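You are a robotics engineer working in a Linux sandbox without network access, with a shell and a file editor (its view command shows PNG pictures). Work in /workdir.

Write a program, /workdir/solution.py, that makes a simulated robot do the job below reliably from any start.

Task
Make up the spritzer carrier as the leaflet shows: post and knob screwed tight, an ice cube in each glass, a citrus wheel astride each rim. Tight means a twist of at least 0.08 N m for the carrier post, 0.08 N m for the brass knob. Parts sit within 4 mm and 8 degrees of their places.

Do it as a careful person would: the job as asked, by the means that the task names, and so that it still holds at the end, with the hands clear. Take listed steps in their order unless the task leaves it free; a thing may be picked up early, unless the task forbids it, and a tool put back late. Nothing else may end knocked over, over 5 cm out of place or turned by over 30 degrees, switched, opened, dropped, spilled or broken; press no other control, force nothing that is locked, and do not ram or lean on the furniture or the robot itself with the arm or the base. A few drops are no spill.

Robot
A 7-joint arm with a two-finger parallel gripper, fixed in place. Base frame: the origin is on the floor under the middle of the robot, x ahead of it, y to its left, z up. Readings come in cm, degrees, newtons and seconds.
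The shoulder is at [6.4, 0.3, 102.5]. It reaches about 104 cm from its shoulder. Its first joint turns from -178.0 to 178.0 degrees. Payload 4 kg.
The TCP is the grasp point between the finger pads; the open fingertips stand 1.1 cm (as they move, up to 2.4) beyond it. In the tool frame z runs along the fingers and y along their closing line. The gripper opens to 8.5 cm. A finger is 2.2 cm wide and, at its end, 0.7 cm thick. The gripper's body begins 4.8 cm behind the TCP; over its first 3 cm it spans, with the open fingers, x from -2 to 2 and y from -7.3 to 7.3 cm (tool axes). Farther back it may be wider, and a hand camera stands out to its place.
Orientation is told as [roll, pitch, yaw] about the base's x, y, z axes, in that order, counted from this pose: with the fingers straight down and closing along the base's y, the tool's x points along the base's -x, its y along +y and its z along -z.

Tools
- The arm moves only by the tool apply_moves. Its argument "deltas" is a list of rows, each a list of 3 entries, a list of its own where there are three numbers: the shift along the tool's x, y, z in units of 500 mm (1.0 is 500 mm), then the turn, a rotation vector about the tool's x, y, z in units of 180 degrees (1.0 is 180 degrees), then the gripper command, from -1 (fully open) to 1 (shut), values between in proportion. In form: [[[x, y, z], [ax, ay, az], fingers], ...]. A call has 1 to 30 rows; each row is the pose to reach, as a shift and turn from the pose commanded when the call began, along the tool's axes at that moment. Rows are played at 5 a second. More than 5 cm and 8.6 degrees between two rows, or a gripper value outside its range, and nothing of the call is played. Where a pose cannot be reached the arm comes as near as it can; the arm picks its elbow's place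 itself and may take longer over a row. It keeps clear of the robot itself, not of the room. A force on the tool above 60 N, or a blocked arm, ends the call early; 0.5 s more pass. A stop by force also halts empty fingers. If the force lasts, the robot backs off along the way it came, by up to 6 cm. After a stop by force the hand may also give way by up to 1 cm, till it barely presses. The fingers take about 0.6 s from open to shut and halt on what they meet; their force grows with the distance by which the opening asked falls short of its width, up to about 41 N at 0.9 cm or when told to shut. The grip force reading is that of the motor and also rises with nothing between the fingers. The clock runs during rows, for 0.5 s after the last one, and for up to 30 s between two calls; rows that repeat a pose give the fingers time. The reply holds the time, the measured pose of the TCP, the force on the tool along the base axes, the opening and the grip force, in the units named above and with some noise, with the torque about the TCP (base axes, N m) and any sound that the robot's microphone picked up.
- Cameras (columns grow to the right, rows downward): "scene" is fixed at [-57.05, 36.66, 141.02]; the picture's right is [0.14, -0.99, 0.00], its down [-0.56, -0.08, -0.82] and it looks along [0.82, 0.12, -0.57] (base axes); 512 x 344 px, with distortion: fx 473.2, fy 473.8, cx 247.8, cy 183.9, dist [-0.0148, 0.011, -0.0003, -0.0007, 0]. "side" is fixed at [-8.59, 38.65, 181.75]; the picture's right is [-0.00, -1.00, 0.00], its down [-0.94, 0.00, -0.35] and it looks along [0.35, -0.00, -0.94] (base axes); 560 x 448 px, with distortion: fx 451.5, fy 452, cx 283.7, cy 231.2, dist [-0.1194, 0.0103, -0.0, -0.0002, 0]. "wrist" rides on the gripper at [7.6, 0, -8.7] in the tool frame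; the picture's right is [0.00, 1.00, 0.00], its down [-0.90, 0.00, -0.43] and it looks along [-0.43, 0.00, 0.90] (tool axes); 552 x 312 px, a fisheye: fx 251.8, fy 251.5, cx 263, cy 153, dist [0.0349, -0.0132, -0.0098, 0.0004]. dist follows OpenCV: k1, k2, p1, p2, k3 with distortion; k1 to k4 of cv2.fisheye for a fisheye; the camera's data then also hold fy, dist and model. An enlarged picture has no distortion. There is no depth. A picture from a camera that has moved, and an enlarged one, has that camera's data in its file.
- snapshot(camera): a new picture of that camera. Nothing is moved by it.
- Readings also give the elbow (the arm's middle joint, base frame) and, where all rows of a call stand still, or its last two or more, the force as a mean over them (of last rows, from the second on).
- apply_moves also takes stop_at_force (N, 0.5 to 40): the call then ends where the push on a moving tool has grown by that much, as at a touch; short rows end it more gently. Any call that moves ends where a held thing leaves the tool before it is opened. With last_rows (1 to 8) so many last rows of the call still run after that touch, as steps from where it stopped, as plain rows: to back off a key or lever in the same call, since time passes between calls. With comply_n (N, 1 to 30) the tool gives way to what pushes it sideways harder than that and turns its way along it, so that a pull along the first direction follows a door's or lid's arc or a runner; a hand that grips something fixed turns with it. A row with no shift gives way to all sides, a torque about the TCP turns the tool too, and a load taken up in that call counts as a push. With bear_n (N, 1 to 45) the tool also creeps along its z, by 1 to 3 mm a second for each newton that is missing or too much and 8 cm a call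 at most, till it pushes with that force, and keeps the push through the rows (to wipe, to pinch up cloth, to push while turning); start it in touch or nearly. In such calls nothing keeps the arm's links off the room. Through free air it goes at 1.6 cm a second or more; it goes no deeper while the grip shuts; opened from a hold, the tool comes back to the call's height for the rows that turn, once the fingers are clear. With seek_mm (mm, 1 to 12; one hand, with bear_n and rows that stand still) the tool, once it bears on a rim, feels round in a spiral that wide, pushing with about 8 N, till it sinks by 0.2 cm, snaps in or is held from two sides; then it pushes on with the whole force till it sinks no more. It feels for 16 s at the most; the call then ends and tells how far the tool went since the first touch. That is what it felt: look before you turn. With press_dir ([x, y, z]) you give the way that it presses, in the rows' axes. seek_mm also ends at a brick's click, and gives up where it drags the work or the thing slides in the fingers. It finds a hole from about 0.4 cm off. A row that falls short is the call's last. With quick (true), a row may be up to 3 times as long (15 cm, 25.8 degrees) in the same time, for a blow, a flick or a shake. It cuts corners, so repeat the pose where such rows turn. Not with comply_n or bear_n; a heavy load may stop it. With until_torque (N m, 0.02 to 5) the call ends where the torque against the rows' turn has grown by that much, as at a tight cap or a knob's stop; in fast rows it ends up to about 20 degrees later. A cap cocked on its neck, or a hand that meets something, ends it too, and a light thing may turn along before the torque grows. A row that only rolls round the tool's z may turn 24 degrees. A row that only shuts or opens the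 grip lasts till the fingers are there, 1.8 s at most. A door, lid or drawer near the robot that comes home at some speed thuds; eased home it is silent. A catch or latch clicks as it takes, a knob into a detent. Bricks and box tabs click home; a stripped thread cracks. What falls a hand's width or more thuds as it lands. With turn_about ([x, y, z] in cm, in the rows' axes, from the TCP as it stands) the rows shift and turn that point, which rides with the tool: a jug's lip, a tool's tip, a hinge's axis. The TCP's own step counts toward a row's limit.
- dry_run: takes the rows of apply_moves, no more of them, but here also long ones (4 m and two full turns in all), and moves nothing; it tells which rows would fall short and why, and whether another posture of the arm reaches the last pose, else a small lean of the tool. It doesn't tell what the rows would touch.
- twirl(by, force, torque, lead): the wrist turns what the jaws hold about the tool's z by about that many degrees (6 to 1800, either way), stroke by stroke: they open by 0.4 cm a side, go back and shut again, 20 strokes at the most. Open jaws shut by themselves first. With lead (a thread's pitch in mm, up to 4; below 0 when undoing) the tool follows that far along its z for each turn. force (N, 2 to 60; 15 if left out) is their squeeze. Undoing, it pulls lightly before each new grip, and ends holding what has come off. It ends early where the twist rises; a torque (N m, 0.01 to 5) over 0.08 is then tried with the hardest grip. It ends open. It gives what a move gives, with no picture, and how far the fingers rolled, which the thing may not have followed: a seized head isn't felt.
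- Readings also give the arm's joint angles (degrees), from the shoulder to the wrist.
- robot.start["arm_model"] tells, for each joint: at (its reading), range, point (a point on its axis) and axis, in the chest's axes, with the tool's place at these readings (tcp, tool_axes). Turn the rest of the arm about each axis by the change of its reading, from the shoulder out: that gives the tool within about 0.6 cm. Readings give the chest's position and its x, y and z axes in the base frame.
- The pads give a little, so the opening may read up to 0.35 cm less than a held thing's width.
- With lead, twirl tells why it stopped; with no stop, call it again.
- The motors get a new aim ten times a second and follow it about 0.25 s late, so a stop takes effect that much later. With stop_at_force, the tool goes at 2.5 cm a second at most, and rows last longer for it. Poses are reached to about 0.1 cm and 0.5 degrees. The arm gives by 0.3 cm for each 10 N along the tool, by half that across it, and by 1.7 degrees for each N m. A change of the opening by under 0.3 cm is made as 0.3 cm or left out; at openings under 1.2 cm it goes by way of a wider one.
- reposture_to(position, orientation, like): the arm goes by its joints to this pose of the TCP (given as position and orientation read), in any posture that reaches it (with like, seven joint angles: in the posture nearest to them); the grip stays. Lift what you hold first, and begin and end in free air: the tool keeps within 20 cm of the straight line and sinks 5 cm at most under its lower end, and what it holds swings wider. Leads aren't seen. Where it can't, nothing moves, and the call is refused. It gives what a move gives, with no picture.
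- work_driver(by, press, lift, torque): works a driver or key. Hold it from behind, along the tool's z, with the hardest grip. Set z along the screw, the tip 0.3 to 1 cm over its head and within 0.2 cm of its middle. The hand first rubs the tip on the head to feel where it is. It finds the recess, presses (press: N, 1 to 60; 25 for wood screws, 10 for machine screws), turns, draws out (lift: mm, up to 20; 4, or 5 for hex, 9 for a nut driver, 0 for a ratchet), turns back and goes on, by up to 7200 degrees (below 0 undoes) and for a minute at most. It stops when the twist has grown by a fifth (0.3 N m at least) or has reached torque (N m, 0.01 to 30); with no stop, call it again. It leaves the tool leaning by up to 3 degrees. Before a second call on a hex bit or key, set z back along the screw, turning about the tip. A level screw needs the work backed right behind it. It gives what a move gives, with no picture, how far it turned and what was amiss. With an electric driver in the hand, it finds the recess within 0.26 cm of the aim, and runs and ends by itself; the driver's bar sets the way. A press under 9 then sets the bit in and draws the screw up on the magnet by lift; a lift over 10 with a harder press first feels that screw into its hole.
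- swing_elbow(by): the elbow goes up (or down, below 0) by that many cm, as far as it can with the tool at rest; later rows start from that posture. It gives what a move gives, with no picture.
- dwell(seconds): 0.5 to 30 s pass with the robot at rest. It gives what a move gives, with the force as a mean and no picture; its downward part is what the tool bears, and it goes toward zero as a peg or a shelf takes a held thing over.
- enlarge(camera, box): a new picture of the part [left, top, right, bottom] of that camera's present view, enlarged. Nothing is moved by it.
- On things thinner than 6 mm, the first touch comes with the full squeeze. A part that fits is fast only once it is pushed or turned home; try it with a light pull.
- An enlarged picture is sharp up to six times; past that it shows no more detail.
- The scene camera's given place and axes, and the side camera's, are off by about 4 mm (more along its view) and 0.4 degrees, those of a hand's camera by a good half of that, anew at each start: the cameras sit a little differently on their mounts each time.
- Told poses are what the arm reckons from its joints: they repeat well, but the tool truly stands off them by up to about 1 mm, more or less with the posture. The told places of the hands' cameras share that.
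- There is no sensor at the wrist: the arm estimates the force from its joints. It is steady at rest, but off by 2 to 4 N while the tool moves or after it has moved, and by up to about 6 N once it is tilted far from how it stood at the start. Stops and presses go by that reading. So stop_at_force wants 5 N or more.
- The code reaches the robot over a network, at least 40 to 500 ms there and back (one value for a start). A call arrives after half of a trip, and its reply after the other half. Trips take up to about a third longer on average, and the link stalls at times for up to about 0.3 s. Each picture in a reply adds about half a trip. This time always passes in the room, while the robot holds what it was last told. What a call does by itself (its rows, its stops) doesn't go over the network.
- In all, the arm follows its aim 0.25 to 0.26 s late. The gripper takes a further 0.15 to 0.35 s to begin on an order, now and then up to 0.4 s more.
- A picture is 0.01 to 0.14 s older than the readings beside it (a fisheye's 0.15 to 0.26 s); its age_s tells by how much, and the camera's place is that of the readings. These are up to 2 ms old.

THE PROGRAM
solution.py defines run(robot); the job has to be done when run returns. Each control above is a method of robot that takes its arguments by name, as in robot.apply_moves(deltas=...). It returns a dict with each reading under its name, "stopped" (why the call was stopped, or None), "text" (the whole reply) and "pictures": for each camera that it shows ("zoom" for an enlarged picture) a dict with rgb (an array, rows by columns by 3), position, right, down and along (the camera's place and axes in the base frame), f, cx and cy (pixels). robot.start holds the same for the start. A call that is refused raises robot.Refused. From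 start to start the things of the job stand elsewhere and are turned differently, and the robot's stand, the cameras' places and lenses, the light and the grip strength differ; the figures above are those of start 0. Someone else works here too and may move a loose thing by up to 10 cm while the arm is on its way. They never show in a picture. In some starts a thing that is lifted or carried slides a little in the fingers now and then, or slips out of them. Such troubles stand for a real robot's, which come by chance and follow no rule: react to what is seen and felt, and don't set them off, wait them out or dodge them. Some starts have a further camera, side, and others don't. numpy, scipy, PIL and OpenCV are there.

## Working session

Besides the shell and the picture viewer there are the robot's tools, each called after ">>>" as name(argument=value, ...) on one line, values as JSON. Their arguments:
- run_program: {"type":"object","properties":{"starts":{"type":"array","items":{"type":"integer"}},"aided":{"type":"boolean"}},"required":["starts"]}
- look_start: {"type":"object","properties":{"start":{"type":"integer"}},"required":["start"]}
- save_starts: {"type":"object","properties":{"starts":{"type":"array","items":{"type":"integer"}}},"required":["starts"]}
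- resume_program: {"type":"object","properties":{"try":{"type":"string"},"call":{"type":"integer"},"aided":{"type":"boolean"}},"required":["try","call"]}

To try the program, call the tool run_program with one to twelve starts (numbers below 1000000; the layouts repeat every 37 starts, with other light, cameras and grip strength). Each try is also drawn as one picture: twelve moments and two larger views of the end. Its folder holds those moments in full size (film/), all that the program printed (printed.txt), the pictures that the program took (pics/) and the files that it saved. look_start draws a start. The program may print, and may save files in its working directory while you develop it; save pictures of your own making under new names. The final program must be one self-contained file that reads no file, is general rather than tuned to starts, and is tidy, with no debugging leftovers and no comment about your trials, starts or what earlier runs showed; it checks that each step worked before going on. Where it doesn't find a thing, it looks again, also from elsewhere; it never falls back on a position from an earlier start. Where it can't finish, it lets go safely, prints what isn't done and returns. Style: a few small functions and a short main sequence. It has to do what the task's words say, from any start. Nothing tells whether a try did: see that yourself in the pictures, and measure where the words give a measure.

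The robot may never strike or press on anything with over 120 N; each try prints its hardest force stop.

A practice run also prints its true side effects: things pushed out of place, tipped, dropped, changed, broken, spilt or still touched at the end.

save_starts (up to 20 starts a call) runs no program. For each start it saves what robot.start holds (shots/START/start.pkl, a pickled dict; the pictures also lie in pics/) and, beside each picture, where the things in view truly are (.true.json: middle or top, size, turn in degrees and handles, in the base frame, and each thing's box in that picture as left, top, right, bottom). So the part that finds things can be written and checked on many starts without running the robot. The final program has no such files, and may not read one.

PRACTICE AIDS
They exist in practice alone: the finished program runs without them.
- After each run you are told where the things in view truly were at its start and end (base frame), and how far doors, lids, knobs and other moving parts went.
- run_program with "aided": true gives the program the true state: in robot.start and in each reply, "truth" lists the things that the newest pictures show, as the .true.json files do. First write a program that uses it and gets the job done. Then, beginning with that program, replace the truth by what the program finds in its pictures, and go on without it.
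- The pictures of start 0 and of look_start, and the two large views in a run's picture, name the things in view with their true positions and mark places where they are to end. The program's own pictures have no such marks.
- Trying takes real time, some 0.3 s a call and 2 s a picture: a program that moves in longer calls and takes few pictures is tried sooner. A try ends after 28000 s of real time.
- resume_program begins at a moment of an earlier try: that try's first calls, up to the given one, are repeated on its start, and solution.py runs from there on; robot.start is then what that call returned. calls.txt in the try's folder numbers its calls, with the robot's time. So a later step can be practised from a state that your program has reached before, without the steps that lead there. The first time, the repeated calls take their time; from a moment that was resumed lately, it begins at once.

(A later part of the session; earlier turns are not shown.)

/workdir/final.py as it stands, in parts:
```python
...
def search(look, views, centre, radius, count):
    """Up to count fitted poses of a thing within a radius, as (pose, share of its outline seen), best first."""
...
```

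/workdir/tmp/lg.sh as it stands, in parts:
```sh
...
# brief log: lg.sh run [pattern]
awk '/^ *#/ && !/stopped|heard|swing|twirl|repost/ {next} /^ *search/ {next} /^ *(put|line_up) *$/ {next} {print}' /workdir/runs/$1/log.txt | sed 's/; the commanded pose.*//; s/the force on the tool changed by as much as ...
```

```bash
cd /workdir; cat src/f_scene.py; cat tmp/dev.py tmp/exp7.py
```

```text
# ---------------------------------------------------------------- what is where

class Thing:
    def __init__(self, kind, pose, look=None):
        self.kind, self.pose, self.look = kind, pose, look
        self.flavour, self.hides_slot, self.tries = None, False, 0

    @property
    def parts(self):
        return [apply(self.pose, part) for part in SHAPES[self.kind]]

    @property
    def points(self):
        return np.vstack(self.parts)

    @property
    def middle(self):
        return self.points.mean(axis=0)

    @property
    def is_stray(self):
        """Whether it lies otherwise than such things are laid out."""
        return self.look is not LOOKS[self.kind]

    @property
    def surround(self):
        """Points round the thing that a picture of it should take in."""
        return np.vstack([self.points, self.middle + rings((np.ptp(self.points[:, :2], axis=0).max() / 2 + 2.5, 0))])

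    def is_still_there(self, views, within):
        """Fit the pose to new views; tells whether the thing is seen, and within that distance of where it was."""
        before = self.middle
        pivot = shift(*before) @ turn("z", bearing((self.pose @ inv(self.look.rest))[:, 0]))
        self.pose, share = fit(self.look.outlines, views, self.pose, self.look.play, max(self.look.blur, 0.6), pivot)
        return share > FAIR and norm(self.middle - before) < within


class Place:
    """Where the leaflet puts a thing, in the carrier's frame, and from over which pocket it is seen.
    It is filled once the thing is there, and done once that is tight or sits true."""

    def __init__(self, kind, offset, pocket=0, flavour=None):
        self.kind, self.offset, self.pocket, self.flavour = kind, offset, pocket, flavour
        self.name = f"{flavour or ''} {kind}".strip()
        self.filled, self.done, self.seen, self.corrections = False, False, None, 0


def leaflet_places():
    """Limes go on one diagonal and lemons on the other, each pointing to its corner of the carrier."""
    places = [Place("post", shift(z=DECK)), Place("knob", shift(z=DECK + POST_HEIGHT))]
    for k, pocket in enumerate(POCKETS):
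        glass = shift(*pocket, POCKET_FLOOR)
        astride = turn("z", bearing(pocket)) @ shift(RIM_RADIUS, 0, GLASS_HEIGHT - WHEEL_SLOT)
        places += [Place("glass", glass, k), Place("cube", glass @ shift(z=GLASS_FLOOR), k),
                   Place("wheel", glass @ astride, k, ("lime", "lemon")[k % 2])]
    return places


STUDS = {"post": rings((0.36, DECK), (0.36, DECK + CARRIER_STUD)),
         "knob": rings((0.36, DECK + POST_HEIGHT), (0.36, DECK + POST_HEIGHT + POST_STUD))}
PLAY_IN_PLACE = {"post": (0.05, 0.05, 0.5, 0, 0, 0), "knob": (0.05, 0.05, 0.5, 0, 0, 0),
                 "glass": (0.3, 0.3, 0.1, 0, 0, 0), "cube": (0.5, 0.5, 0, 0, 0, 15), "wheel": (0.3, 0.3, 0.1, 0, 0, 5)}
# The ways in which a glass may lean with its foot caught in the pocket.
COCKED = [turn("z", yaw) @ shift(-1.0, 0, 2.85 * np.sin(np.radians(tilt))) @ turn("y", tilt)
          for tilt in (14, 21, 29, 36, 44) for yaw in range(0, 360, 15)]
SUPPORTS = {"cube": "dish", "wheel": "rack"}
SURVEY = [(0, 37, 4), (-30, 40, 2), (-30, 62, 20), (-8, 62, 20), (14, 62, 20), (36, 62, 20), (30, 40, 2)]
WIDER_SURVEY = [(48, 52, 10), (24, 66, 25), (3, 52, 10), (-20, 66, 25), (-45, 52, 10), (-14, 34, 0), (14, 34, 0)]
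SURVEY_HEIGHT = TABLE + 36
TRUE_ENOUGH = 0.27


class Scene:
    """Finds the things with the hand's camera and keeps track of them."""

    def __init__(self, arm):
        self.arm, self.cast, self.mount, self.first_sights = arm, None, None, {}
        self.carrier, self.leaflet, self.area, self.loose, self.supports = None, None, None, [], []
        self.places, self.begun = leaflet_places(), set()
        overview = arm.robot.start["pictures"]["scene"]
        position, along = np.array(overview["position"]), np.array(overview["along"])
        self.azimuth = bearing(position + along * (TABLE - position[2]) / along[2] - arm.shoulder)

    def ahead(self, distance, aside=0.0, height=TABLE):
        return np.r_[self.arm.shoulder[:2], height] + distance * heading(self.azimuth + aside)

    def target(self, place):
        return self.carrier.pose @ place.offset

    def seat(self, place):
        """The place of the glass that goes with this cube or wheel."""
        return next(other for other in self.places if (other.kind, other.pocket) == ("glass", place.pocket))

    def undone(self):
        return [place for place in self.places if not place.done]

    def placed(self):
        return [Thing(place.kind, self.target(place)) for place in self.places if place.filled]

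    def space(self, ignore=lambda thing: False):
        things = [self.carrier, self.leaflet] + self.supports + self.loose + self.placed()
        return Space(self.arm, [thing for thing in things if not ignore(thing)])

    def view(self, picture, screens=()):
        mount = np.eye(4) if self.mount is None else self.mount
        return View(picture, self.cast, mount, picture["fingers"] + list(screens))

    def look(self, points=None, screens=()):
        return self.view(self.arm.picture(points), screens)

    def tour(self, stations, points=None):
        """Pictures from above the table, each station as (turn aside, distance, lean)."""
        arm, pictures = self.arm, []
        for aside, distance, lean in stations:
            pose = shift(*self.ahead(distance, aside, SURVEY_HEIGHT)) @ hand(self.azimuth + aside, lean)
            if not pictures:
                if self.carrier:
                    with suppress(Trouble):
                        arm.travel(pose, self.space())
                with suppress(arm.robot.Refused):
                    arm.reposture(pose)
            arm.follow(arm.between(arm.aim, pose))
            pictures.append(arm.picture(points))
        return pictures

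    def survey(self):
        """Look over the whole table, and again from elsewhere if something is missing."""
        pictures, ready = [], False
        for stations in (SURVEY, WIDER_SURVEY):
            for station, picture in zip(stations, self.tour(stations)):
                pictures.append(dict(picture, earlier=self.first_sights.setdefault(station, picture["rgb"])))
            self.cast = colour_cast(pictures) if self.cast is None else self.cast
            ready = ready or self.find_carrier(pictures)
            if ready and self.find_parts(pictures):
                return
        if not ready:
            raise Trouble("the carrier or its leaflet was not found")

    def find_carrier(self, pictures):
        if self.mount is not None:
            self.track_carrier(pictures, radius=25)
            self.inspect(self.places)
            return True
        views = [self.view(picture) for picture in pictures]
        facing = LOOKS["leaflet"]._replace(yaws=self.azimuth - 90 + np.arange(-32, 33, 2))
        found = (search(LOOKS["carrier"], views, self.ahead(52), 45, 3)[:1]
                 + search(facing, views, self.ahead(72), 28, 8)[:1])
        poses = [pose for pose, share in found if share > LIKELY]
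        if len(poses) == 2:
            self.carrier, self.leaflet = map(Thing, ("carrier", "leaflet"), poses)
            self.calibrate(views)
        return self.mount is not None

    def track_carrier(self, pictures, screens=(), radius=3, slack=0.0):
        """Follow the carrier if it has shifted or turned by more than the slack, keeping its pockets' identity."""
        look, before = LOOKS["carrier"], self.carrier.pose

        def refit(pose):
            pose = closest_spin("carrier", pose, before)
            hidden = [apply(pose @ inv(before), part) for thing in self.placed() for part in thing.parts]
            return fit(look.outlines, [self.view(p, [*screens, *hidden]) for p in pictures], pose, FLAT, 0.8)

        found = [refit(before)]
        if found[0][1] < 0.7:
            rough = look._replace(outlines=look.outlines[:1], signs=look.signs[:1])
            views = [self.view(picture, screens) for picture in pictures]
            found += [refit(pose) for pose, _ in search(rough, views, before[:, 3], radius, 2)]
        pose, share = best_first(found)[0]
        if share < (LIKELY if near(before, pose, 0.5, 2) else FAIR):
            raise Trouble("the carrier is no longer where it was")
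        if not near(before, pose, slack, 4 * slack):
            self.carrier.pose = pose

    def picture_over(self, pocket):
        """A picture of the carrier with the camera straight above one of its pockets."""
        arm, spot = self.arm, apply(self.carrier.pose, np.r_[POCKETS[pocket], 33])
        ahead = bearing(spot - arm.shoulder)
        side = ahead + np.clip(wrap(bearing(spot - self.carrier.middle) - ahead), -135, 135)
        arm.gap = OPEN
        arm.travel(arm.lifted(shift(*spot) @ hand(side, 12) @ shift(*-arm.camera[:3, 3]), 0), self.space())
        return arm.picture(self.carrier.points)

    def pictures_over(self, pockets):
        ahead = bearing(self.carrier.middle - self.arm.shoulder) - bearing(self.carrier.pose[:, 0])
        return {k: self.picture_over(k) for k in sorted(pockets, key=lambda k: wrap(bearing(POCKETS[k]) - ahead))}

    def inspect(self, places):
        """See from above which of these places hold their things, as far as the job has come."""
        places = [place for place in places if place.kind in self.begun]
        pictures = self.pictures_over({place.pocket for place in places})
        if pictures:
            self.track_carrier(pictures.values())
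        for place in places:
            self.judge(place, self.view(pictures[place.pocket]))

    def judge(self, place, view):
        """Note whether the place is filled, and whether the thing sits well within 4 mm and 8 degrees of it."""
        target, outlines = self.target(place), OUTLINES[place.kind]
        if place.kind == "post":
            outlines = [Outline(SHAPES["post"][-1:], "yellow", 0.6)]
        starts = [shift(z=0.4 * (place.kind in STUDS))]
        if place.kind == "cube":
            ice = find_ice(view, target)
            starts = [] if ice is None else [ice @ turn("z", yaw) for yaw in (0, 30, -30)]
        fits = [fit(outlines, [view], target @ start, PLAY_IN_PLACE[place.kind], 0.7) for start in starts]
        if place.kind == "glass" and fits[0][1] < SURE:
            fits += [fit(outlines, [view], target @ start, (0.3, 0.3, 0.2, 4, 4, 0), 0.9) for start in COCKED]
        pose, share = best_first(fits + [(target, 0.0)])[0]
        place.seen = closest_spin(place.kind, pose, target)
        if place.kind in STUDS:
            place.filled = place.done or share > LIKELY
        else:
            leeway = min(TRUE_ENOUGH + 0.015 * place.corrections, 0.34)
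            place.filled = bool(fits) if place.kind == "cube" else share > SURE
            is_true = share > SURE and near(place.seen, target, leeway, 5.0)
            is_borne = pose[2, 2] > 0.99 if place.kind == "glass" else self.seat(place).done
            place.done = place.filled and is_borne and (place.done or is_true)

    def calibrate(self, views):
        """Look at the carrier from four sides, to fit both its pose and the camera's true mount."""
        close = [self.view(picture) for picture in self.pictures_over(range(4)).values()]
        self.carrier.pose, _ = fit(OUTLINES["carrier"], close + views, self.carrier.pose, FLAT + (0.25,) * 6, 0.8)
        self.mount = close[0].mount
        grid = apply(self.carrier.pose, level_grid((0, 0), 9, DECK, 0.2))
        along_y, along_x = np.gradient(ndimage.gaussian_filter(seen_from_above(close, "light", grid)[0], 2))
        if np.median(abs(along_x)) > np.median(abs(along_y)):
            self.carrier.pose = self.carrier.pose @ turn("z", 90)

    def missing(self, kind):
        return (sum(place.kind == kind and not place.filled for place in self.places)
                - sum(thing.kind == kind for thing in self.loose))

    def find_parts(self, pictures):
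        """Find the things that are still to be placed; tells whether all of them were seen."""
        views, kinds = [self.view(picture) for picture in pictures], ("post", "cube", "wheel", "knob", "glass")
        self.loose = [thing for thing in self.loose if thing.is_still_there(views, 0.4)
                      and all(norm(thing.middle - other.middle) > 1.5 for other in self.placed())]
        if not self.begun:
            for kind in kinds:
                for thing, share in self.candidates(kind, [LOOKS[kind]], views):
                    if self.missing(kind) > 0 and share > FAIR and self.is_free(thing):
                        self.adopt(thing, views)
            self.area = np.vstack([self.carrier.points, self.leaflet.points[:4], *(t.middle for t in self.loose)])
        for kind in ("post", "wheel", "knob", "glass", "cube"):
            if self.missing(kind) > 0:
                self.find_strays(kind, pictures)
        return all(self.missing(kind) <= 0 for kind in kinds)

    def candidates(self, kind, looks, views, centre=None, radius=56):
        """What looks like a thing of this kind near the centre, or else anywhere between robot and leaflet."""
        aside = bearing(self.leaflet.pose[:3, 3] - self.arm.shoulder) - self.azimuth
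        centre, count = (self.ahead(54, aside), 20) if centre is None else (centre, 2)
        return best_first((Thing(kind, pose, look), share) for look in looks
                          for pose, share in search(look, views, centre, radius, count))

    def is_free(self, thing):
        """Whether no known thing takes up this one's room; the carrier's deck may bear it."""
        inset = 9.8 - abs(apply(inv(self.carrier.pose), thing.middle)[:2]).max()
        is_borne = inset > -1 if thing.points[:, 2].min() > TABLE + POCKET_FLOOR else inset < 1
        others = Space(self.arm, [self.leaflet] + self.loose + self.placed()).points
        return is_borne and norm((others - thing.middle)[:, :2], axis=1).min() > 1.2

    def adopt(self, thing, views):
        """Note a thing that was found, and the rack or dish under it."""
        if thing.kind in SUPPORTS and not thing.is_stray:
            self.supports.append(Thing(SUPPORTS[thing.kind], thing.pose))
        elif thing.kind == "wheel" and thing.look.rest[2, 1] > 0.99:
            thing.pose = find_slot(views, thing.pose)
        elif thing.kind == "wheel":
            thing.hides_slot = True
        elif thing.kind == "glass" and thing.pose[2, 2] < 0.5:
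            thing.pose = find_foot(views, thing.pose)
        if thing.kind == "wheel":
            flesh = apply(thing.pose, [[(-1.0, 0, 1.0), (0, 0, 1.5), (1.0, 0, 1.0)]])
            thing.flavour = "lime" if seen_from_above(views, "red", flesh)[0].mean() < -0.12 else "lemon"
        self.loose.append(thing)

    def find_strays(self, kind, pictures):
        """Seek things that were moved or have fallen, and make sure of each in close pictures from all sides."""
        level, askew = [LOOKS[kind]] * (kind in SUPPORTS) + ON_TABLE[kind], ASKEW.get(kind, [])
        known = [self.leaflet] + self.supports + self.loose + self.placed()
        screens = [part for thing in known if thing.kind != SUPPORTS.get(kind) for part in thing.parts]
        found = (self.candidates(kind, level + askew, [self.view(p, screens + self.carrier.parts) for p in pictures])
                 + self.candidates(kind, on_deck(ON_TABLE[kind] + askew), [self.view(p, screens) for p in pictures],
                                   self.carrier.middle, 12))
        tried = []
        for rough, share in best_first(found):
            if self.missing(kind) <= 0 or share < 0.2 or len(tried) == 4:
                return
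            is_new = all(norm(rough.middle - middle) > 1.5 for middle in tried)
            if is_new and outside(self.area, rough.middle) < 15 and self.is_free(rough):
                tried.append(rough.middle)
                views = [self.view(picture, screens) for picture in self.tour(SURVEY, rough.surround)]
                thing = (confirm(rough, level + on_deck(ON_TABLE[kind]), views)
                         or confirm(rough, askew + on_deck(askew), views))
                if thing and self.is_free(thing):
                    self.adopt(thing, views)

    def sight(self, thing):
        """Measure a loose thing anew from where the hand is."""
        if not thing.is_still_there([self.look(thing.surround)], 0.8):
            raise Trouble(f"the {thing.kind} is no longer where it was")


def confirm(rough, looks, views):
    """What close pictures show where a thing was roughly seen, tried at every yaw, or None."""
    finds = best_first((Thing(rough.kind, pose, look), share) for look in looks for yaw in look.yaws
                       for pose, share in search(look._replace(yaws=(yaw,)), views, rough.middle, 2.5, 2))
    return next((thing for thing, share in finds if share > SURE), None)


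def closest_spin(kind, pose, like):
    """The pose, turned about the thing's axis without making a difference, that is closest to another."""
    spin = bearing((inv(pose) @ like)[:, 0])
    return pose @ turn("z", spin if SYMMETRY[kind] < 90 else round(spin / SYMMETRY[kind]) * SYMMETRY[kind])
# development wrapper: logs calls, fits and truth; appended after the program
import sys,pickle,time,traceback
np.set_printoptions(precision=2,suppress=True,linewidth=200,sign=' ')
T0=time.time(); _run=run; REC=[]; DEPTH=[0]; LAST={}
def P(*a): print(' '*DEPTH[0]+' '.join(str(x) for x in a))
def fmt(p): return '(%.2f %.2f %.2f|%.1f t%.1f)'%(*p[:3,3],bearing(p[:,0]) if abs(p[2,2])>.7 else bearing(p[:,2]),angle_between(p[:3,2],UP))
KNOWN=('time','position','orientation','wrist_force','mean force','torque','finger_gap','grasp_force','joint angles','elbow','chest position','chest axes',"joints allow a turn about the tool's z of")
class Proxy:
    def __init__(s,r): s._r=r; s.start=r.start; s.Refused=r.Refused; s.n=0
    def __getattr__(s,name):
        f=getattr(s._r,name)
        def call(**kw):
            r=f(**kw); s.n+=1
            if name=='enlarge':
                LAST['truth']=r.get('truth'); P('#%d pic%d'%(s.n,len(REC)),kw['box'])
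                z=dict(r['pictures']['zoom']); z['rgb']=cv2.imencode('.png',z['rgb'])[1]
                REC.append(dict(z,tool=JOB.arm.at,gap=JOB.arm.reply['finger_gap'],truth=r.get('truth'),where=[f.name for f in traceback.extract_stack()[:-1] if f.name not in('w','call')][-6:],
                    held=JOB.held and (JOB.held.kind,JOB.in_hand.copy(),tuple(JOB.grasp)),carrier=JOB.scene.carrier and JOB.scene.carrier.pose.copy(),mount=JOB.scene.mount,cast=JOB.scene.cast,filled=[p.filled for p in JOB.scene.places]))
            else:
                extra=[l[:110] for l in r['text'].split('\n') if l.split(':')[0] not in KNOWN and l.strip()]
                P('#%d'%s.n,name[:7],len(kw.get('deltas',[])) or '',{k:v for k,v in kw.items() if k not in('deltas','position','orientation','like')} or '','t',r.get('time'),'r%d'%(time.time()-T0),r.get('position'),'F',r.get('wrist_force'),'gap',r.get('finger_gap'),r.get('grasp_force'),'q'+','.join('%d'%q for q in r.get('joint angles',[])),extra or '')
            return r
        return call
def logged(owner,name,before=None,after=None):
    f=getattr(owner,name) if owner else globals()[name]
    def w(*a,**k):
        if before: P(name,before(*a,**k))
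        DEPTH[0]+=bool(before)
        try: r=f(*a,**k)
        except Trouble as e:
            if not getattr(e,'told',0): P('TROUBLE in',name,e); e.told=1
            raise
        finally: DEPTH[0]-=bool(before)
        if after and (t:=after(r,*a,**k)): P('->',name,t)
        return r
    setattr(owner,name,w) if owner else globals().__setitem__(name,w)
def true_of(kind,xyz):
    ts=[t for t in LAST.get('truth') or [] if kind in t['name'].split()[-1]]
    if not ts: return ''
    t=min(ts,key=lambda t:norm(np.array(t['centre'])-xyz)); return 'TRUE %s y%s t%s z%s'%(t['centre'],t['yaw'],t['tilt'],t['foot_top_z'])
_search=search
def search(*a,**k):
    LAST['quiet']=1
    try: r=_search(*a,**k)
    finally: LAST['quiet']=0
    if len(a[0].yaws)>1 or a[3]>3: P('search',[k for k,l in OUTLINES.items() if l is a[0].outlines],a[0].height,' '.join('%.0f,%.0f:%.2f'%(*p[:2,3],q) for p,q in r[:8]))
    return r
logged(None,'fit',after=lambda r,o,v,p,*a,**k: None if LAST.get('quiet') or 1 else '%s q%.2f moved %s'%(fmt(r[0]),r[1],np.r_[r[0][:3,3]-p[:3,3],difference(p,r[0])[3:]]))
logged(Scene,'survey',lambda s:'',lambda r,s:'mount %s carrier %s '%(difference(np.eye(4),s.mount),fmt(s.carrier.pose))+' '.join((t.flavour or t.kind)+fmt(t.pose) for t in s.loose+[s.leaflet]))
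logged(Scene,'find_strays',lambda s,k,p:k)
logged(Scene,'adopt',after=lambda r,s,t,v:s.area is not None and '%s %s %s %s'%(t.flavour or t.kind,t.middle,fmt(t.pose),true_of(t.kind,t.middle)))
_bf=best_first
def best_first(f):
    r=_bf(f); LAST['bf']=r; return r
logged(None,'confirm',after=lambda r,rough,l,v:'%s -> %s best %s'%(rough.middle,r and fmt(r.pose),[(fmt(t.pose),'%.2f'%q) for t,q in LAST['bf'][:1]]))
logged(Scene,'sight',after=lambda r,s,t,*a:qs()[-5:]+'%s %s'%(t.middle,true_of(t.kind,t.middle)))
logged(Scene,'track_carrier',after=lambda r,s,*a,**k:qs()+fmt(s.carrier.pose)+true_of('carrier',s.carrier.middle))
logged(Scene,'judge',after=lambda r,s,p,v:'%s %s %s %s off %s %s'%(p.name,p.filled,p.done,qs(),difference(s.target(p),p.seen),true_of(p.kind,Thing(p.kind,s.target(p)).middle)))
OFF={}
logged(Scene,'judge',after=lambda r,s,p,v:OFF.__setitem__((p.kind,p.pocket),difference(s.target(p),p.seen)))
logged(Job,'fill',lambda s,p:'==== %s %s'%(p.name,fmt(s.scene.target(p))))
logged(Job,'close_on',lambda s,t,p:'%s %s cost %.1f %s'%(t.kind,fmt(t.pose),p.cost,tuple(p.grasp or ())))
_fit=fit
def fit(*a,**k):
    r=_fit(*a,**k); LAST['q']=(LAST.get('q',[])+['%.2f'%r[1]])[-4:]; return r
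def qs():
    q=LAST.pop('q',[]); return 'q'+','.join(q)+' '
logged(Job,'measure_held',after=lambda r,s,*a:qs()+'%s vs plan %s %s'%(Thing(s.held.kind,s.arm.at@s.in_hand).middle,difference(np.eye(4),s.in_hand@s.grasp.tool),true_of(s.held.kind,s.arm.at[:3,3])))
logged(Job,'lower',after=lambda r,s,p,sp:'%.2f'%((s.arm.at@s.in_hand)[2,3]-s.scene.target(p)[2,3]))
logged(None,'find_held_ice',after=lambda r,v,f,y:'tilt %.1f '%JOB.ice_tilt+('None' if r is None else str((r-f)[:2,3]))+' '+true_rel(f))
def true_rel(f):
    T=LAST.get('truth')
    if not T: return ''
    g,c=(min((t for t in T if t['name'].split()[-1]==k),key=lambda t:norm(np.array(t['centre'])-f[:3,3]),default=None) for k in('glass','cube'))
    return 'TRUE %s'%(np.array(c['centre'])-g['centre'])[:2] if g and c else 'TRUE ?'
logged(Arm,'seek',lambda s:'')
for n in ('put','set_aside','screw','line_up','recover','make_room','turn_ice','centre_ice','reseat','drag'):
    if hasattr(Job,n): logged(Job,n,lambda *a,**k:'')
_init=Job.__init__
def _i(s,r):
    global JOB; JOB=s; _init(s,r)
Job.__init__=_i
def run(robot):
    out=sys.stdout; sys.stdout=open('log.txt','w',buffering=1); t=time.time(); msg=''
    try: _run(Proxy(robot))
    except Exception: traceback.print_exc(file=sys.stdout); msg=traceback.format_exc().strip().split('\n')[-1]
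    pickle.dump(REC,open('rec.pkl','wb')); print('real',time.time()-t); sys.stdout=out
    tr=[];cur=''
    for l in open('log.txt'):
        if '====' in l: cur=l.split('====')[1].split('(')[0].strip()
        if l.strip() in('turn_ice','centre_ice','reseat','seek','drag'): tr.append(l.strip())
        if 'TROUBLE' in l: tr.append(cur+':'+l.strip()[11:60])
    print(sum(p.done for p in JOB.scene.places),'done',int(time.time()-t),'s',msg,tr,' '.join('%s %.2f/%.0f'%(k[0][0],norm(o[:2]),wrap(o[5],90)) for k,o in sorted(OFF.items()) if k[0] in('cube','wheel')))
# experiment: let go of two random things in mid-carry
_cross5=Arm.cross; ST={}
def cross(s,goal,space):
    if 'rng' not in ST:
        ST['rng']=np.random.default_rng(int(s.robot.start['pictures']['wrist']['rgb'].sum())); ST['n']=0
        ST['when']=set((10+ST['rng'].choice(4,2,replace=False)).tolist())
    n=sum(p.filled for p in JOB.scene.places)
    if s.load is not None and n in ST['when'] and any(f.name=='line_up' for f in traceback.extract_stack()):
        ST['when'].discard(n)
        over,down=space.route(s.aim,goal,s.gap,s.load); poses=over+down
        poses=[row for a,b in zip([s.aim]+poses,poses) for row in straight(a,b,4.5)][:30]
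        k=int(ST['rng'].integers(1,max(len(poses)-3,2))); part=poses[:k+3]
        steps=[difference(s.aim,p) for p in part]; wide=min(JOB.grasp.width+1.5,OPEN)
        rows=[[(st[:3]/50).tolist(),(st[3:]/180).tolist(),float(np.clip(1-2*(s.gap if i<k else wide)/OPEN,-1,1))] for i,st in enumerate(steps)]
        s.note(s.robot.apply_moves(deltas=rows),part[-1]); s.gap=wide; s.grip(wide)
        raise Trouble('DROP %s'%JOB.held.kind)
    return _cross5(s,goal,space)
Arm.cross=cross
```

```bash
cd /workdir; grep -nE "TROUBLE|close_on|adopt|sight|set_aside|confirm|drag|measure_held" runs/094_start14/log.txt | awk '/DROP/{f=1} f' | cut -c1-230 | head -70; cat tmp/off.py tmp/rec.py
```

```text
410:   TROUBLE in line_up DROP wheel
488:  -> confirm [ 59.31  35.83  76.53] -> (59.37 35.87 76.38|53.0 t0.0) best [('(59.37 35.87 76.38|53.0 t0.0)', '0.79')]
489:  -> adopt lemon [ 59.37  35.87  76.38] (59.37 35.87 76.38|53.0 t0.0) 
493: drag 
499: TROUBLE in fill the wheel had to be dragged out
500:Looking again: the wheel had to be dragged out.
577:  -> confirm [ 56.13  35.99  74.92] -> None best [('(56.32 35.64 76.38|41.3 t0.0)', '0.35')]
578:  -> confirm [ 56.13  35.99  74.92] -> (56.63 35.33 75.85|130.9 t54.4) best [('(56.63 35.33 75.85|130.9 t54.4)', '0.85')]
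579:  -> adopt lemon [ 56.63  35.33  75.85] (56.63 35.33 75.85|130.9 t54.4) 
582: close_on wheel (56.63 35.33 75.85|130.9 t54.4) cost 5.3 (np.float64(-1.0383147590943573), np.float64(-0.6619281364285525), 4.76, 5.8, 50, 3, False, 90, 0)
586:  -> sight 0.67 [ 56.58  35.43  75.98] 
591: set_aside 
595:  -> measure_held q0.87,0.87,0.10,0.19 [ 16.16  55.13  80.79] vs plan [-0.05  0.    0.13 -0.14  0.76  0.23] 
599: TROUBLE in fill the wheel had to be laid flat
647: close_on wheel (15.83 55.01 76.07|75.7 t40.0) cost 3.1 (np.float64(-1.0383147590943573), np.float64(-0.6619281364285525), 4.76, 5.8, -50, 3, False, 90, 0)
651:  -> sight 0.51 [ 15.95  55.24  76.07] 
656:  TROUBLE in close_on the wheel is not in the fingers
704: close_on wheel (15.85 55.31 76.07|-67.9 t40.0) cost 3.1 (np.float64(-1.0383147590943573), np.float64(-0.6619281364285525), 4.76, 5.8, -50, 3, False, 90, 0)
708:  TROUBLE in sight the wheel is no longer where it was
757: drag 
762: TROUBLE in fill the wheel had to be dragged out
763:Looking again: the wheel had to be dragged out.
810: close_on wheel (15.78 54.96 76.07|-106.8 t40.0) cost 3.1 (np.float64(-1.0383147590943573), np.float64(-0.6619281364285525), 4.76, 5.8, -50, 3, False, 90, 0)
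814:  -> sight 0.50 [ 15.86  54.98  76.07] 
819:  TROUBLE in close_on the wheel is not in the fingers
867: close_on wheel (15.74 54.81 76.07|-134.8 t40.0) cost 3.1 (np.float64(-1.0383147590943573), np.float64(-0.6619281364285525), 4.76, 5.8, -50, 3, False, 90, 0)
872:  TROUBLE in sight the wheel is no longer where it was
import sys; sys.path.insert(0,'/workdir/tmp')
import rec
exec(open('/workdir/final.py').read())
np.set_printoptions(precision=2,suppress=True,linewidth=200,sign=' ')
def mk(r,screens=()):
    r=dict(r,fingers=[apply(r['tool'],p) for p in finger_shape(r['gap'])])
    return View(r,r['cast'] if r['cast'] is not None else colour_cast([r]),r['mount'] if r['mount'] is not None else np.eye(4),r['fingers']+list(screens))
def true(r,kind,xyz):
    ts=[t for t in r['truth'] or [] if kind in t['name'].split()[-1]]
    return min(ts,key=lambda t:norm(np.array(t['centre'])-xyz)) if ts else None
def draw(r,v,outs,pose,col=(0,255,0),im=None):
    im=r['rgb'].copy() if im is None else im
    for o in outs:
        p,_=v.silhouette(o.parts,pose)
        if len(p):
            for u in v.project(apply(pose,p)): cv2.circle(im,(int(round(u[0]*4)),int(round(u[1]*4))),5,col,-1,cv2.LINE_AA,2)
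    return im
def fmt(p): return '(%.2f %.2f %.2f|%.1f t%.1f)'%(*p[:3,3],bearing(p[:,0]) if abs(p[2,2])>.7 else bearing(p[:,2]),angle_between(p[:3,2],UP))
import pickle,sys,cv2,numpy as np
sys.path.insert(0,'/workdir')
def load(run):
    R=pickle.load(open('/workdir/runs/%s/rec.pkl'%run,'rb'))
    for r in R: r['rgb']=cv2.imdecode(r['rgb'],1)
    return R
def sheet(ims,out,nc=3,size=420):
    t=[]
    for im in ims:
        s=size/max(im.shape[:2]); im=cv2.resize(im,None,fx=s,fy=s,interpolation=cv2.INTER_AREA); c=np.zeros((size,size,3),np.uint8); c[:im.shape[0],:im.shape[1]]=im; t.append(c)
    while len(t)%nc: t.append(np.zeros_like(t[0]))
    cv2.imwrite(out,np.vstack([np.hstack(t[i:i+nc]) for i in range(0,len(t),nc)])[...,::-1])
if __name__=='__main__':
    R=load(sys.argv[1])
    if len(sys.argv)==2:
        print(' '.join('%d:%s'%(i,r['where'][-3]+('/'+r['held'][0] if r['held'] else '')) for i,r in enumerate(R) if 'tour' not in r['where']))
    else:
        ii=[int(a) for a in sys.argv[2].split(',')]
        sheet([R[i]['rgb'] for i in ii],'/workdir/tmp/a.png',int(sys.argv[3]) if len(sys.argv)>3 else 3,int(sys.argv[4]) if len(sys.argv)>4 else 420)
```

```bash
cd /workdir; for s in 10 12 20; do echo == $s; grep -nE "TROUBLE|close_on|adopt|sight|drag" runs/094_start$s/log.txt | awk '/DROP/{f=1} f' | sed 's/np.float64//g' | cut -c1-170 | head -26; done
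```

```text
== 10
491:   TROUBLE in line_up DROP wheel
570:  -> adopt lemon [ 61.08  25.54  76.38] (61.08 25.54 76.38|135.0 t0.0) 
573: close_on wheel (61.08 25.54 76.38|135.0 t0.0) cost 2.7 (1.6, 0.6, 0.8, 2.6, 0, 0.0, True, 0, 0)
577:  -> sight 0.96 [ 61.18  25.53  76.38] 
590: TROUBLE in fill the wheel had to be laid flat
669:  -> adopt lemon [ 24.41  52.23  74.4 ] (24.41 52.23 74.40|166.0 t90.0) 
672: close_on wheel (24.41 52.23 74.40|166.0 t90.0) cost 6.0 ((-1.0383147590943573), (-0.6619281364285525), 4.76, 5.8, -50, 3, False, 90, 0)
676:  -> sight 0.90 [ 24.46  52.27  74.4 ] 
689: close_on wheel (25.37 52.52 76.38|69.8 t0.0) cost 0.0 (1.6, 0.6, 0.8, 2.6, 0, 0.0, True, 0, 0)
693:  -> sight 0.95 [ 25.45  52.5   76.38] 
719: close_on wheel (71.48 20.67 76.95|33.3 t0.0) cost 0.4 (1.6, 0.6, 0.8, 2.6, 0, 0.0, True, 0, 0)
723:  -> sight 0.95 [ 71.51  20.65  76.95] 
732:   TROUBLE in line_up DROP wheel
811:  -> adopt lime [ 56.38  32.69  79.18] (56.38 32.69 79.18|110.8 t0.0) 
815: drag 
821: TROUBLE in fill the wheel had to be dragged out
822:Looking again: the wheel had to be dragged out.
900:  -> adopt lime [ 56.03  30.08  77.2 ] (56.03 30.08 77.20|-114.0 t90.0) 
904: drag 
910: TROUBLE in fill the wheel had to be dragged out
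911:Looking again: the wheel had to be dragged out.
990:  -> adopt lime [ 56.9   28.18  76.16] (56.90 28.18 76.16|41.7 t38.6) 
993: close_on wheel (56.90 28.18 76.16|41.7 t38.6) cost 5.8 ((-1.0383147590943573), (-0.6619281364285525), 4.76, 5.8, 50, 3, False, 90, 0)
997:  -> sight 0.82 [ 56.97  28.2   76.24] 
1010: TROUBLE in fill the wheel had to be laid flat
1058: close_on wheel (25.03 52.56 76.07|60.5 t40.0) cost 3.1 ((-1.0383147590943573), (-0.6619281364285525), 4.76, 5.8, -50, 3, False, 90, 0)
== 12
408:   TROUBLE in line_up DROP wheel
487:  -> adopt lemon [ 51.34  29.7   76.38] (51.34 29.70 76.38|43.3 t0.0) 
490: close_on wheel (51.34 29.70 76.38|43.3 t0.0) cost 2.8 (1.6, 0.6, 0.8, 2.6, 0, 0.0, True, 0, 0)
494:  -> sight 0.96 [ 51.34  29.74  76.38] 
507: TROUBLE in fill the wheel had to be laid flat
555: close_on wheel (20.02 61.80 76.07|73.1 t40.0) cost 3.1 ((-1.0383147590943573), (-0.6619281364285525), 4.76, 5.8, -50, 3, False, 90, 0)
559:  -> sight 0.53 [ 20.05  61.62  76.07] 
564:  TROUBLE in close_on the wheel is not in the fingers
612: close_on wheel (19.98 61.50 76.07|-142.0 t40.0) cost 3.1 ((-1.0383147590943573), (-0.6619281364285525), 4.76, 5.8, 50, 3, False, 90, 0)
616:  TROUBLE in sight the wheel is no longer where it was
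664: drag 
669: TROUBLE in fill the wheel had to be dragged out
670:Looking again: the wheel had to be dragged out.
718: close_on wheel (19.92 61.48 76.07|40.1 t40.0) cost 3.1 ((-1.0383147590943573), (-0.6619281364285525), 4.76, 5.8, 50, 3, False, 90, 0)
722:  TROUBLE in sight the wheel is no longer where it was
770: close_on wheel (19.88 61.44 76.07|39.2 t40.0) cost 3.1 ((-1.0383147590943573), (-0.6619281364285525), 4.76, 5.8, 50, 3, False, 90, 0)
774:  TROUBLE in sight the wheel is no longer where it was
853:  -> adopt lemon [ 19.27  61.9   74.4 ] (19.27 61.90 74.40|-12.0 t90.0) 
856: close_on wheel (19.27 61.90 74.40|-12.0 t90.0) cost 6.0 ((-1.0383147590943573), (-0.6619281364285525), 4.76, 5.8, 50, 3, False, 90, 0)
860:  -> sight 0.52 [ 19.32  61.98  74.4 ] 
874: close_on wheel (20.11 61.73 76.38|-102.9 t0.0) cost 0.0 (1.6, 0.6, 0.8, 2.6, 0, 0.0, True, 0, 0)
878:  -> sight 0.95 [ 20.2   61.72  76.38] 
902: close_on wheel (58.36 35.20 76.95|31.7 t0.0) cost 0.1 (1.6, 0.6, 0.8, 2.6, 0, 0.0, True, 0, 0)
906:  -> sight 0.94 [ 58.37  35.14  76.95] 
930: close_on wheel (52.64 43.84 76.95|34.4 t0.0) cost 0.1 (1.6, 0.6, 0.8, 2.6, 0, 0.0, True, 0, 0)
934:  -> sight 0.95 [ 52.69  43.84  76.95] 
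== 20
525:   TROUBLE in line_up DROP wheel
604:  -> adopt lemon [ 80.43  33.93  76.38] (80.43 33.93 76.38|41.1 t0.0) 
607: close_on wheel (80.43 33.93 76.38|41.1 t0.0) cost 5.4 (1.6, 0.6, 0.8, 2.6, 22, 1.8333333333333333, True, 0, 0)
611:  -> sight 0.96 [ 80.41  33.9   76.38] 
625: TROUBLE in fill the wheel had to be laid flat
673: close_on wheel (30.74 49.75 76.07|60.7 t40.0) cost 3.1 ((-1.0383147590943573), (-0.6619281364285525), 4.76, 5.8, 50, 3, False, 90, 0)
677:  TROUBLE in sight the wheel is no longer where it was
725: close_on wheel (30.76 49.77 76.07|58.9 t40.0) cost 3.1 ((-1.0383147590943573), (-0.6619281364285525), 4.76, 5.8, 50, 3, False, 90, 0)
729:  TROUBLE in sight the wheel is no longer where it was
777: drag 
782: TROUBLE in fill the wheel had to be dragged out
783:Looking again: the wheel had to be dragged out.
830: close_on wheel (30.72 49.70 76.07|58.7 t40.0) cost 3.1 ((-1.0383147590943573), (-0.6619281364285525), 4.76, 5.8, 50, 3, False, 90, 0)
834:  TROUBLE in sight the wheel is no longer where it was
882: close_on wheel (30.66 49.64 76.07|55.5 t40.0) cost 3.1 ((-1.0383147590943573), (-0.6619281364285525), 4.76, 5.8, 50, 3, False, 90, 0)
886:  TROUBLE in sight the wheel is no longer where it was
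965:  -> adopt lemon [ 30.04  49.99  74.4 ] (30.04 49.99 74.40|-142.0 t90.0) 
968: close_on wheel (30.04 49.99 74.40|-142.0 t90.0) cost 6.4 ((-1.0383147590943573), (-0.6619281364285525), 4.76, 5.8, 50, 3, False, 90, 0)
972:  -> sight 0.90 [ 30.04  50.01  74.4 ] 
986: close_on wheel (30.72 49.77 76.38|-116.4 t0.0) cost 0.4 (1.6, 0.6, 0.8, 2.6, 0, 0.0, True, 0, 0)
990:  -> sight 0.95 [ 30.77  49.77  76.38] 
1015: close_on wheel (68.75 28.18 76.95|45.6 t0.0) cost 0.8 (1.6, 0.6, 0.8, 2.6, 0, 0.0, True, 0, 0)
1019:  -> sight 0.95 [ 68.69  28.14  76.95] 
1028:   TROUBLE in line_up DROP wheel
1107:  -> adopt lime [ 68.54  28.25  76.95] (68.54 28.25 76.95|46.0 t0.0) 
1110: close_on wheel (68.54 28.25 76.95|46.0 t0.0) cost 0.8 (1.6, 0.6, 0.8, 2.6, 0, 0.0, True, 0, 0)
```

```bash
cd /workdir; for s in 13 15; do echo == $s; grep -nE "judge cube|TROUBLE|centre_ice|turn_ice|====" runs/094_start$s/log.txt | sed 's/np.float64//g' | cut -c1-150 | awk '/==== cube/{f=1} f' | head -50; done
```

```text
== 13
266:fill ==== cube (34.68 50.78 76.10|113.2 t0.0)
293: -> judge cube True True q0.89,0.89,0.89  off [ 0.01 -0.02  0.    0.    0.    0.96] 
294:fill ==== cube (39.01 40.87 76.10|113.1 t0.0)
322: -> judge cube True True q0.89,0.89,0.89  off [-0.06 -0.03  0.    0.    0.    0.54] 
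323:fill ==== cube (24.80 46.55 76.10|113.1 t0.0)
353: -> judge cube True False q0.89,0.86,0.34  off [-0.27 -0.    0.    0.    0.   16.85] 
354: turn_ice 
375: -> judge cube True True q0.89,0.86,0.89  off [-0.22  0.13  0.    0.    0.    0.98] 
376:fill ==== cube (29.04 36.59 76.10|113.1 t0.0)
403: -> judge cube True True q0.90,0.60,0.90  off [-0.06  0.09  0.    0.    0.   -3.25] 
404:fill ==== lemon wheel (35.71 53.28 83.00|68.2 t0.0)
430: -> judge cube True True q0.75,0.75,0.73  off [ 0.02 -0.03  0.    0.    0.    0.78] 
432:fill ==== lime wheel (41.48 39.84 83.00|-21.9 t0.0)
446:   TROUBLE in line_up DROP wheel
482: -> judge cube True True q0.89,0.89,0.89  off [-0.25  0.13  0.    0.    0.    0.74] 
485: -> judge cube True True q0.90,0.87,0.90  off [-0.04  0.1   0.    0.    0.   -2.82] 
488: -> judge cube True True q0.89,0.89,0.89  off [-0.06 -0.08  0.    0.    0.    0.63] 
491: -> judge cube True True q0.75,0.68,0.68  off [ 0.   -0.03  0.    0.    0.    1.13] 
528:fill ==== lime wheel (41.46 39.84 83.00|-21.9 t0.0)
546: TROUBLE in fill the wheel had to be laid flat
582: -> judge cube True True q0.89,0.89,0.89  off [-0.25  0.15  0.    0.    0.    0.87] 
585: -> judge cube True True q0.90,0.85,0.90  off [-0.04  0.11  0.    0.    0.   -3.02] 
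588: -> judge cube True True q0.89,0.89,0.89  off [-0.04 -0.08  0.    0.    0.    0.85] 
591: -> judge cube True True q0.75,0.75,0.64  off [-0.   -0.05  0.    0.    0.    1.09] 
628:fill ==== lime wheel (41.47 39.85 83.00|-21.9 t0.0)
673: -> judge cube True True q0.84,0.82,0.80  off [-0.05 -0.03  0.    0.    0.    1.15] 
675:fill ==== lime wheel (22.31 47.57 83.00|158.2 t0.0)
705: -> judge cube True True q0.77,0.80,0.77  off [-0.38  0.01  0.    0.    0.    2.75] 
707:fill ==== lemon wheel (27.99 34.04 83.00|-111.8 t0.0)
721:   TROUBLE in line_up DROP wheel
757: -> judge cube True True q0.80,0.80,0.75  off [-0.38  0.02  0.    0.    0.    1.8 ] 
760: -> judge cube True True q0.90,0.87,0.90  off [-0.05  0.11  0.    0.    0.   -2.88] 
763: -> judge cube True True q0.82,0.82,0.75  off [-0.04 -0.05  0.    0.    0.    0.98] 
766: -> judge cube True True q0.73,0.73,0.58  off [-0.01 -0.05  0.    0.    0.    0.84] 
803:fill ==== lemon wheel (28.02 34.09 83.00|-111.9 t0.0)
829: -> judge cube True True q0.77,0.44,0.77  off [-0.06  0.08  0.    0.    0.   -2.88] 
844:-> judge cube True True q0.80,0.80,0.77  off [-0.41  0.02  0.    0.    0.    1.5 ] 
847:-> judge cube True True q0.75,0.56,0.77  off [-0.06  0.1   0.    0.    0.   -4.13] 
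850:-> judge cube True True q0.82,0.82,0.82  off [-0.03 -0.07  0.    0.    0.    0.63] 
853:-> judge cube True True q0.75,0.73,0.59  off [ 0.01 -0.01  0.    0.    0.    0.98] 
== 15
251:fill ==== cube (48.76 49.25 76.10|173.7 t0.0)
278: -> judge cube True True q0.89,0.87,0.89  off [-0.   -0.01  0.    0.    0.   -2.14] 
279:fill ==== cube (38.03 50.34 76.10|173.6 t0.0)
307: -> judge cube True False q0.89,0.87,0.89  off [-0.68 -0.18  0.    0.    0.    0.06] 
308: centre_ice 
370: -> judge cube True True q0.89,0.87,0.89  off [-0.27  0.01  0.    0.    0.    0.51] 
371:fill ==== cube (47.62 38.48 76.10|173.7 t0.0)
398: -> judge cube True True q0.89,0.89,0.89  off [-0.13 -0.03  0.    0.    0.   -0.15] 
399:fill ==== cube (36.81 39.68 76.10|173.7 t0.0)
428: -> judge cube True False q0.90,0.88,0.65  off [ 0.39  0.08  0.    0.    0.    4.63] 
429: centre_ice 
472: -> judge cube True True q0.90,0.90,0.51  off [ 0.09 -0.08  0.    0.    0.    4.91] 
473:fill ==== lime wheel (50.88 50.91 83.00|38.7 t0.0)
499: -> judge cube True True q0.80,0.56,0.76  off [-0.01 -0.04  0.    0.    0.   -2.04] 
501:fill ==== lemon wheel (36.29 52.47 83.00|128.7 t0.0)
515:   TROUBLE in line_up DROP wheel
550: -> judge cube True True q0.90,0.90,0.48  off [ 0.1  -0.1   0.    0.    0.    4.51] 
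553: -> judge cube True True q0.89,0.87,0.89  off [-0.11 -0.07  0.    0.    0.   -0.18] 
556: -> judge cube True True q0.80,0.47,0.78  off [-0.01  0.01  0.    0.    0.   -2.1 ] 
559: -> judge cube True True q0.89,0.78,0.89  off [-0.32  0.02  0.    0.    0.    0.16] 
610:fill ==== lemon wheel (36.32 52.51 83.00|128.7 t0.0)
638: -> judge cube True True q0.76,0.73,0.76  off [-0.27 -0.01  0.    0.    0.   -0.1 ] 
640:fill ==== lemon wheel (49.27 36.37 83.00|-51.3 t0.0)
641: TROUBLE in fill no lemon wheel was found
676: -> judge cube True True q0.90,0.90,0.47  off [ 0.06 -0.11  0.    0.    0.    4.68] 
679: -> judge cube True True q0.89,0.89,0.89  off [-0.1  -0.02  0.    0.    0.   -0.22] 
682: -> judge cube True True q0.80,0.33,0.78  off [-0.01 -0.    0.    0.    0.   -2.04] 
685: -> judge cube True True q0.76,0.53,0.73  off [-0.29 -0.01  0.    0.    0.   -0.62] 
736:fill ==== lemon wheel (49.28 36.36 83.00|-51.3 t0.0)
737: TROUBLE in fill no lemon wheel was found
772: -> judge cube True True q0.90,0.90,0.54  off [ 0.08 -0.08  0.    0.    0.    4.7 ] 
775: -> judge cube True True q0.89,0.89,0.89  off [-0.11 -0.05  0.    0.    0.    0.13] 
778: -> judge cube True True q0.80,0.42,0.76  off [-0.01 -0.02  0.    0.    0.   -2.33] 
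781: -> judge cube True True q0.76,0.60,0.71  off [-0.3   0.02  0.    0.    0.   -0.02] 
832:fill ==== lemon wheel (49.28 36.35 83.00|-51.3 t0.0)
833: TROUBLE in fill no lemon wheel was found
868: -> judge cube True True q0.90,0.88,0.48  off [ 0.08 -0.1   0.    0.    0.    4.6 ] 
871: -> judge cube True True q0.89,0.89,0.89  off [-0.09 -0.02  0.    0.    0.   -0.07] 
874: -> judge cube True True q0.78,0.50,0.76  off [-0.01 -0.    0.    0.    0.   -2.28] 
877: -> judge cube True True q0.76,0.51,0.71  off [-0.33 -0.02  0.    0.    0.   -0.26] 
928:fill ==== lemon wheel (49.29 36.34 83.00|-51.3 t0.0)
929: TROUBLE in fill no lemon wheel was found
964: -> judge cube True True q0.90,0.90,0.45  off [ 0.06 -0.09  0.    0.    0.    4.61] 
967: -> judge cube True True q0.89,0.89,0.89  off [-0.1  -0.05  0.    0.    0.   -0.43] 
970: -> judge cube True True q0.80,0.47,0.73  off [-0.01 -0.02  0.    0.    0.   -2.3 ] 
973: -> judge cube True True q0.76,0.71,0.73  off [-0.3   0.03  0.    0.    0.   -0.17] 
1024:fill ==== lemon wheel (49.27 36.35 83.00|-51.3 t0.0)
1025: TROUBLE in fill no lemon wheel was found
1060: -> judge cube True True q0.90,0.90,0.43  off [ 0.1  -0.11  0.    0.    0.    4.73] 
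1063: -> judge cube True True q0.89,0.89,0.89  off [-0.12 -0.04  0.    0.    0.   -0.29] 
```

```bash
cd /workdir; sed -n '323,376p;675,706p' runs/094_start13/log.txt | grep -E "judge|track|lower|measure" | cut -c1-150; echo; grep -h "judge glass" runs/08[789]_start*/log.txt | sed 's/.*off \[//; s/\].*//' | python3 -c "
import sys,numpy as np
a=np.array([[float(x) for x in l.split()] for l in sys.stdin]); r=np.hypot(a[:,0],a[:,1]); print(len(r),np.percentile(r,[10,50,75,90,97,99,100]))"; cat tmp/chk.py
```

```text
   -> track_carrier q0.88 (31.87 43.71 74.00|113.1 t0.0)
   -> measure_held q0.77,0.49,0.23,0.36 [ 24.74  46.47  88.5 ] vs plan [-0.01 -0.    0.01 -0.21  0.07 -0.13] 
  -> lower 5.20
 -> track_carrier q0.94 (31.87 43.69 74.00|113.1 t0.0)
 -> judge post True True q0.00  off [-0.   0.   0.4  0.   0.  -0. ] 
 -> judge knob True True q0.94  off [-0.    0.01  0.06  0.    0.   -0.  ] 
 -> judge glass True True q0.82  off [-0.    0.13 -0.03  0.    0.   -0.  ] 
 -> judge cube True False q0.89,0.86,0.34  off [-0.27 -0.    0.    0.    0.   16.85] 
 -> track_carrier q0.94 (31.88 43.66 74.00|113.1 t0.0)
 -> judge post True True q0.00  off [ 0.   0.   0.4  0.   0.   0. ] 
 -> judge knob True True q0.94  off [ 0.    0.01  0.04  0.    0.    0.  ] 
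 -> judge glass True True q0.82  off [ 0.06  0.13 -0.03  0.    0.    0.  ] 
 -> judge cube True True q0.89,0.86,0.89  off [-0.22  0.13  0.    0.    0.    0.98] 
   -> track_carrier q0.93 (31.92 43.72 74.00|113.2 t0.0)
   -> measure_held q0.69,0.37,0.40,0.32 [ 22.33  47.58  89.67] vs plan [ 0.07  0.   -0.05  0.21  0.18  0.02] 
  -> lower 0.07
 -> track_carrier q0.94 (31.84 43.65 74.00|113.2 t0.0)
 -> judge post True True q0.00  off [-0.   0.   0.4  0.   0.  -0. ] 
 -> judge knob True True q0.90  off [ 0.01  0.    0.02  0.    0.   -0.  ] 
 -> judge glass True True q0.81  off [-0.07  0.02 -0.05  0.    0.   -0.  ] 
 -> judge cube True True q0.77,0.80,0.77  off [-0.38  0.01  0.    0.    0.    2.75] 
 -> judge lime wheel True True q0.75  off [-0.1  -0.01 -0.01  0.    0.    0.22] 

695 [0.02236068 0.0728011  0.10246835 0.13038405 0.9361289  1.05621078
 1.75390992]
# chk.py: paste "truly, at the end" text on stdin; prints worst offsets against the leaflet's places
import sys,re,numpy as np
for line in sys.stdin:
    T=[(n.strip(),np.array([float(x) for x in p.split(',')]),float(a)) for n,p,a in re.findall(r'([a-z ]+) middle \[([^\]]+)\], turned (\S+) deg',line)]
    if not T: continue
    c,ya=[(p,a) for n,p,a in T if n.endswith('spritzer carrier')][0]
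    r=np.radians(ya); M=np.array([[np.cos(r),np.sin(r)],[-np.sin(r),np.cos(r)]]); out=[]
    for n,p,a in T:
        l=M@(p-c)[:2]; s=np.sign(l)
        if 'cube' in n: out.append('c%.2f/%.0f'%(np.linalg.norm(l-5.39*s),(a-ya+45)%90-45))
        if 'wheel' in n: out.append('%s%d%d %.2f/%.0f z%.1f'%(n[:2],*(s>0),np.linalg.norm(l-(5.39+2.73/2**.5)*s),(a-ya-np.degrees(np.arctan2(s[1],s[0]))+90)%180-90,p[2]))
    print(' '.join(out))
```

```bash
cd /workdir; cat > tmp/cg.py <<'E'
import re,glob,numpy as np
first=[];last=[];drift=[]
for f in sorted(glob.glob('runs/08[5-9]_start*/log.txt')+glob.glob('runs/094_start*/log.txt')):
    g=None;cur='';n=0;L=[]
    for l in open(f):
        if '====' in l: cur=l; n=0
        m=re.search(r'judge (glass|cube) (\w+) (\w+).*off \[([^\]]+)\]',l)
        if not m: continue
        o=np.array([float(x) for x in m[4].split()])
        if m[1]=='glass': g=o
        elif m[2]=='True':
            row=(np.hypot(*o[:2]),np.hypot(*(o-g)[:2]),abs(o[5]))
            if 'cube' in cur and n==0: first.append(row)
            n+=1; L.append(row)
    last+=L[-4:]
for name,a in(('first',first),('last',last)):
    a=np.array(a); print(name,len(a))
    for t in(.18,.2,.22,.24,.27,.3,.35,.4): print('  >',t,'carrier %.3f glass %.3f either %.3f'%((a[:,0]>t).mean(),(a[:,1]>t).mean(),(a[:,:2].max(1)>t).mean()))
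    print('  yaw>',[(t,round((a[:,2]>t).mean(),3)) for t in(4,5,6,7)])
E
python3 tmp/cg.py
```

```text
first 199
  > 0.18 carrier 0.397 glass 0.392 either 0.412
  > 0.2 carrier 0.387 glass 0.367 either 0.397
  > 0.22 carrier 0.357 glass 0.342 either 0.372
  > 0.24 carrier 0.347 glass 0.337 either 0.362
  > 0.27 carrier 0.307 glass 0.302 either 0.322
  > 0.3 carrier 0.291 glass 0.286 either 0.312
  > 0.35 carrier 0.226 glass 0.251 either 0.256
  > 0.4 carrier 0.201 glass 0.211 either 0.221
  yaw> [(4, np.float64(0.201)), (5, np.float64(0.161)), (6, np.float64(0.126)), (7, np.float64(0.09))]
last 192
  > 0.18 carrier 0.141 glass 0.120 either 0.161
  > 0.2 carrier 0.125 glass 0.099 either 0.141
  > 0.22 carrier 0.099 glass 0.083 either 0.109
  > 0.24 carrier 0.073 glass 0.068 either 0.089
  > 0.27 carrier 0.042 glass 0.047 either 0.062
  > 0.3 carrier 0.036 glass 0.026 either 0.042
  > 0.35 carrier 0.026 glass 0.021 either 0.026
  > 0.4 carrier 0.026 glass 0.021 either 0.026
  yaw> [(4, np.float64(0.099)), (5, np.float64(0.026)), (6, np.float64(0.016)), (7, np.float64(0.01))]
```

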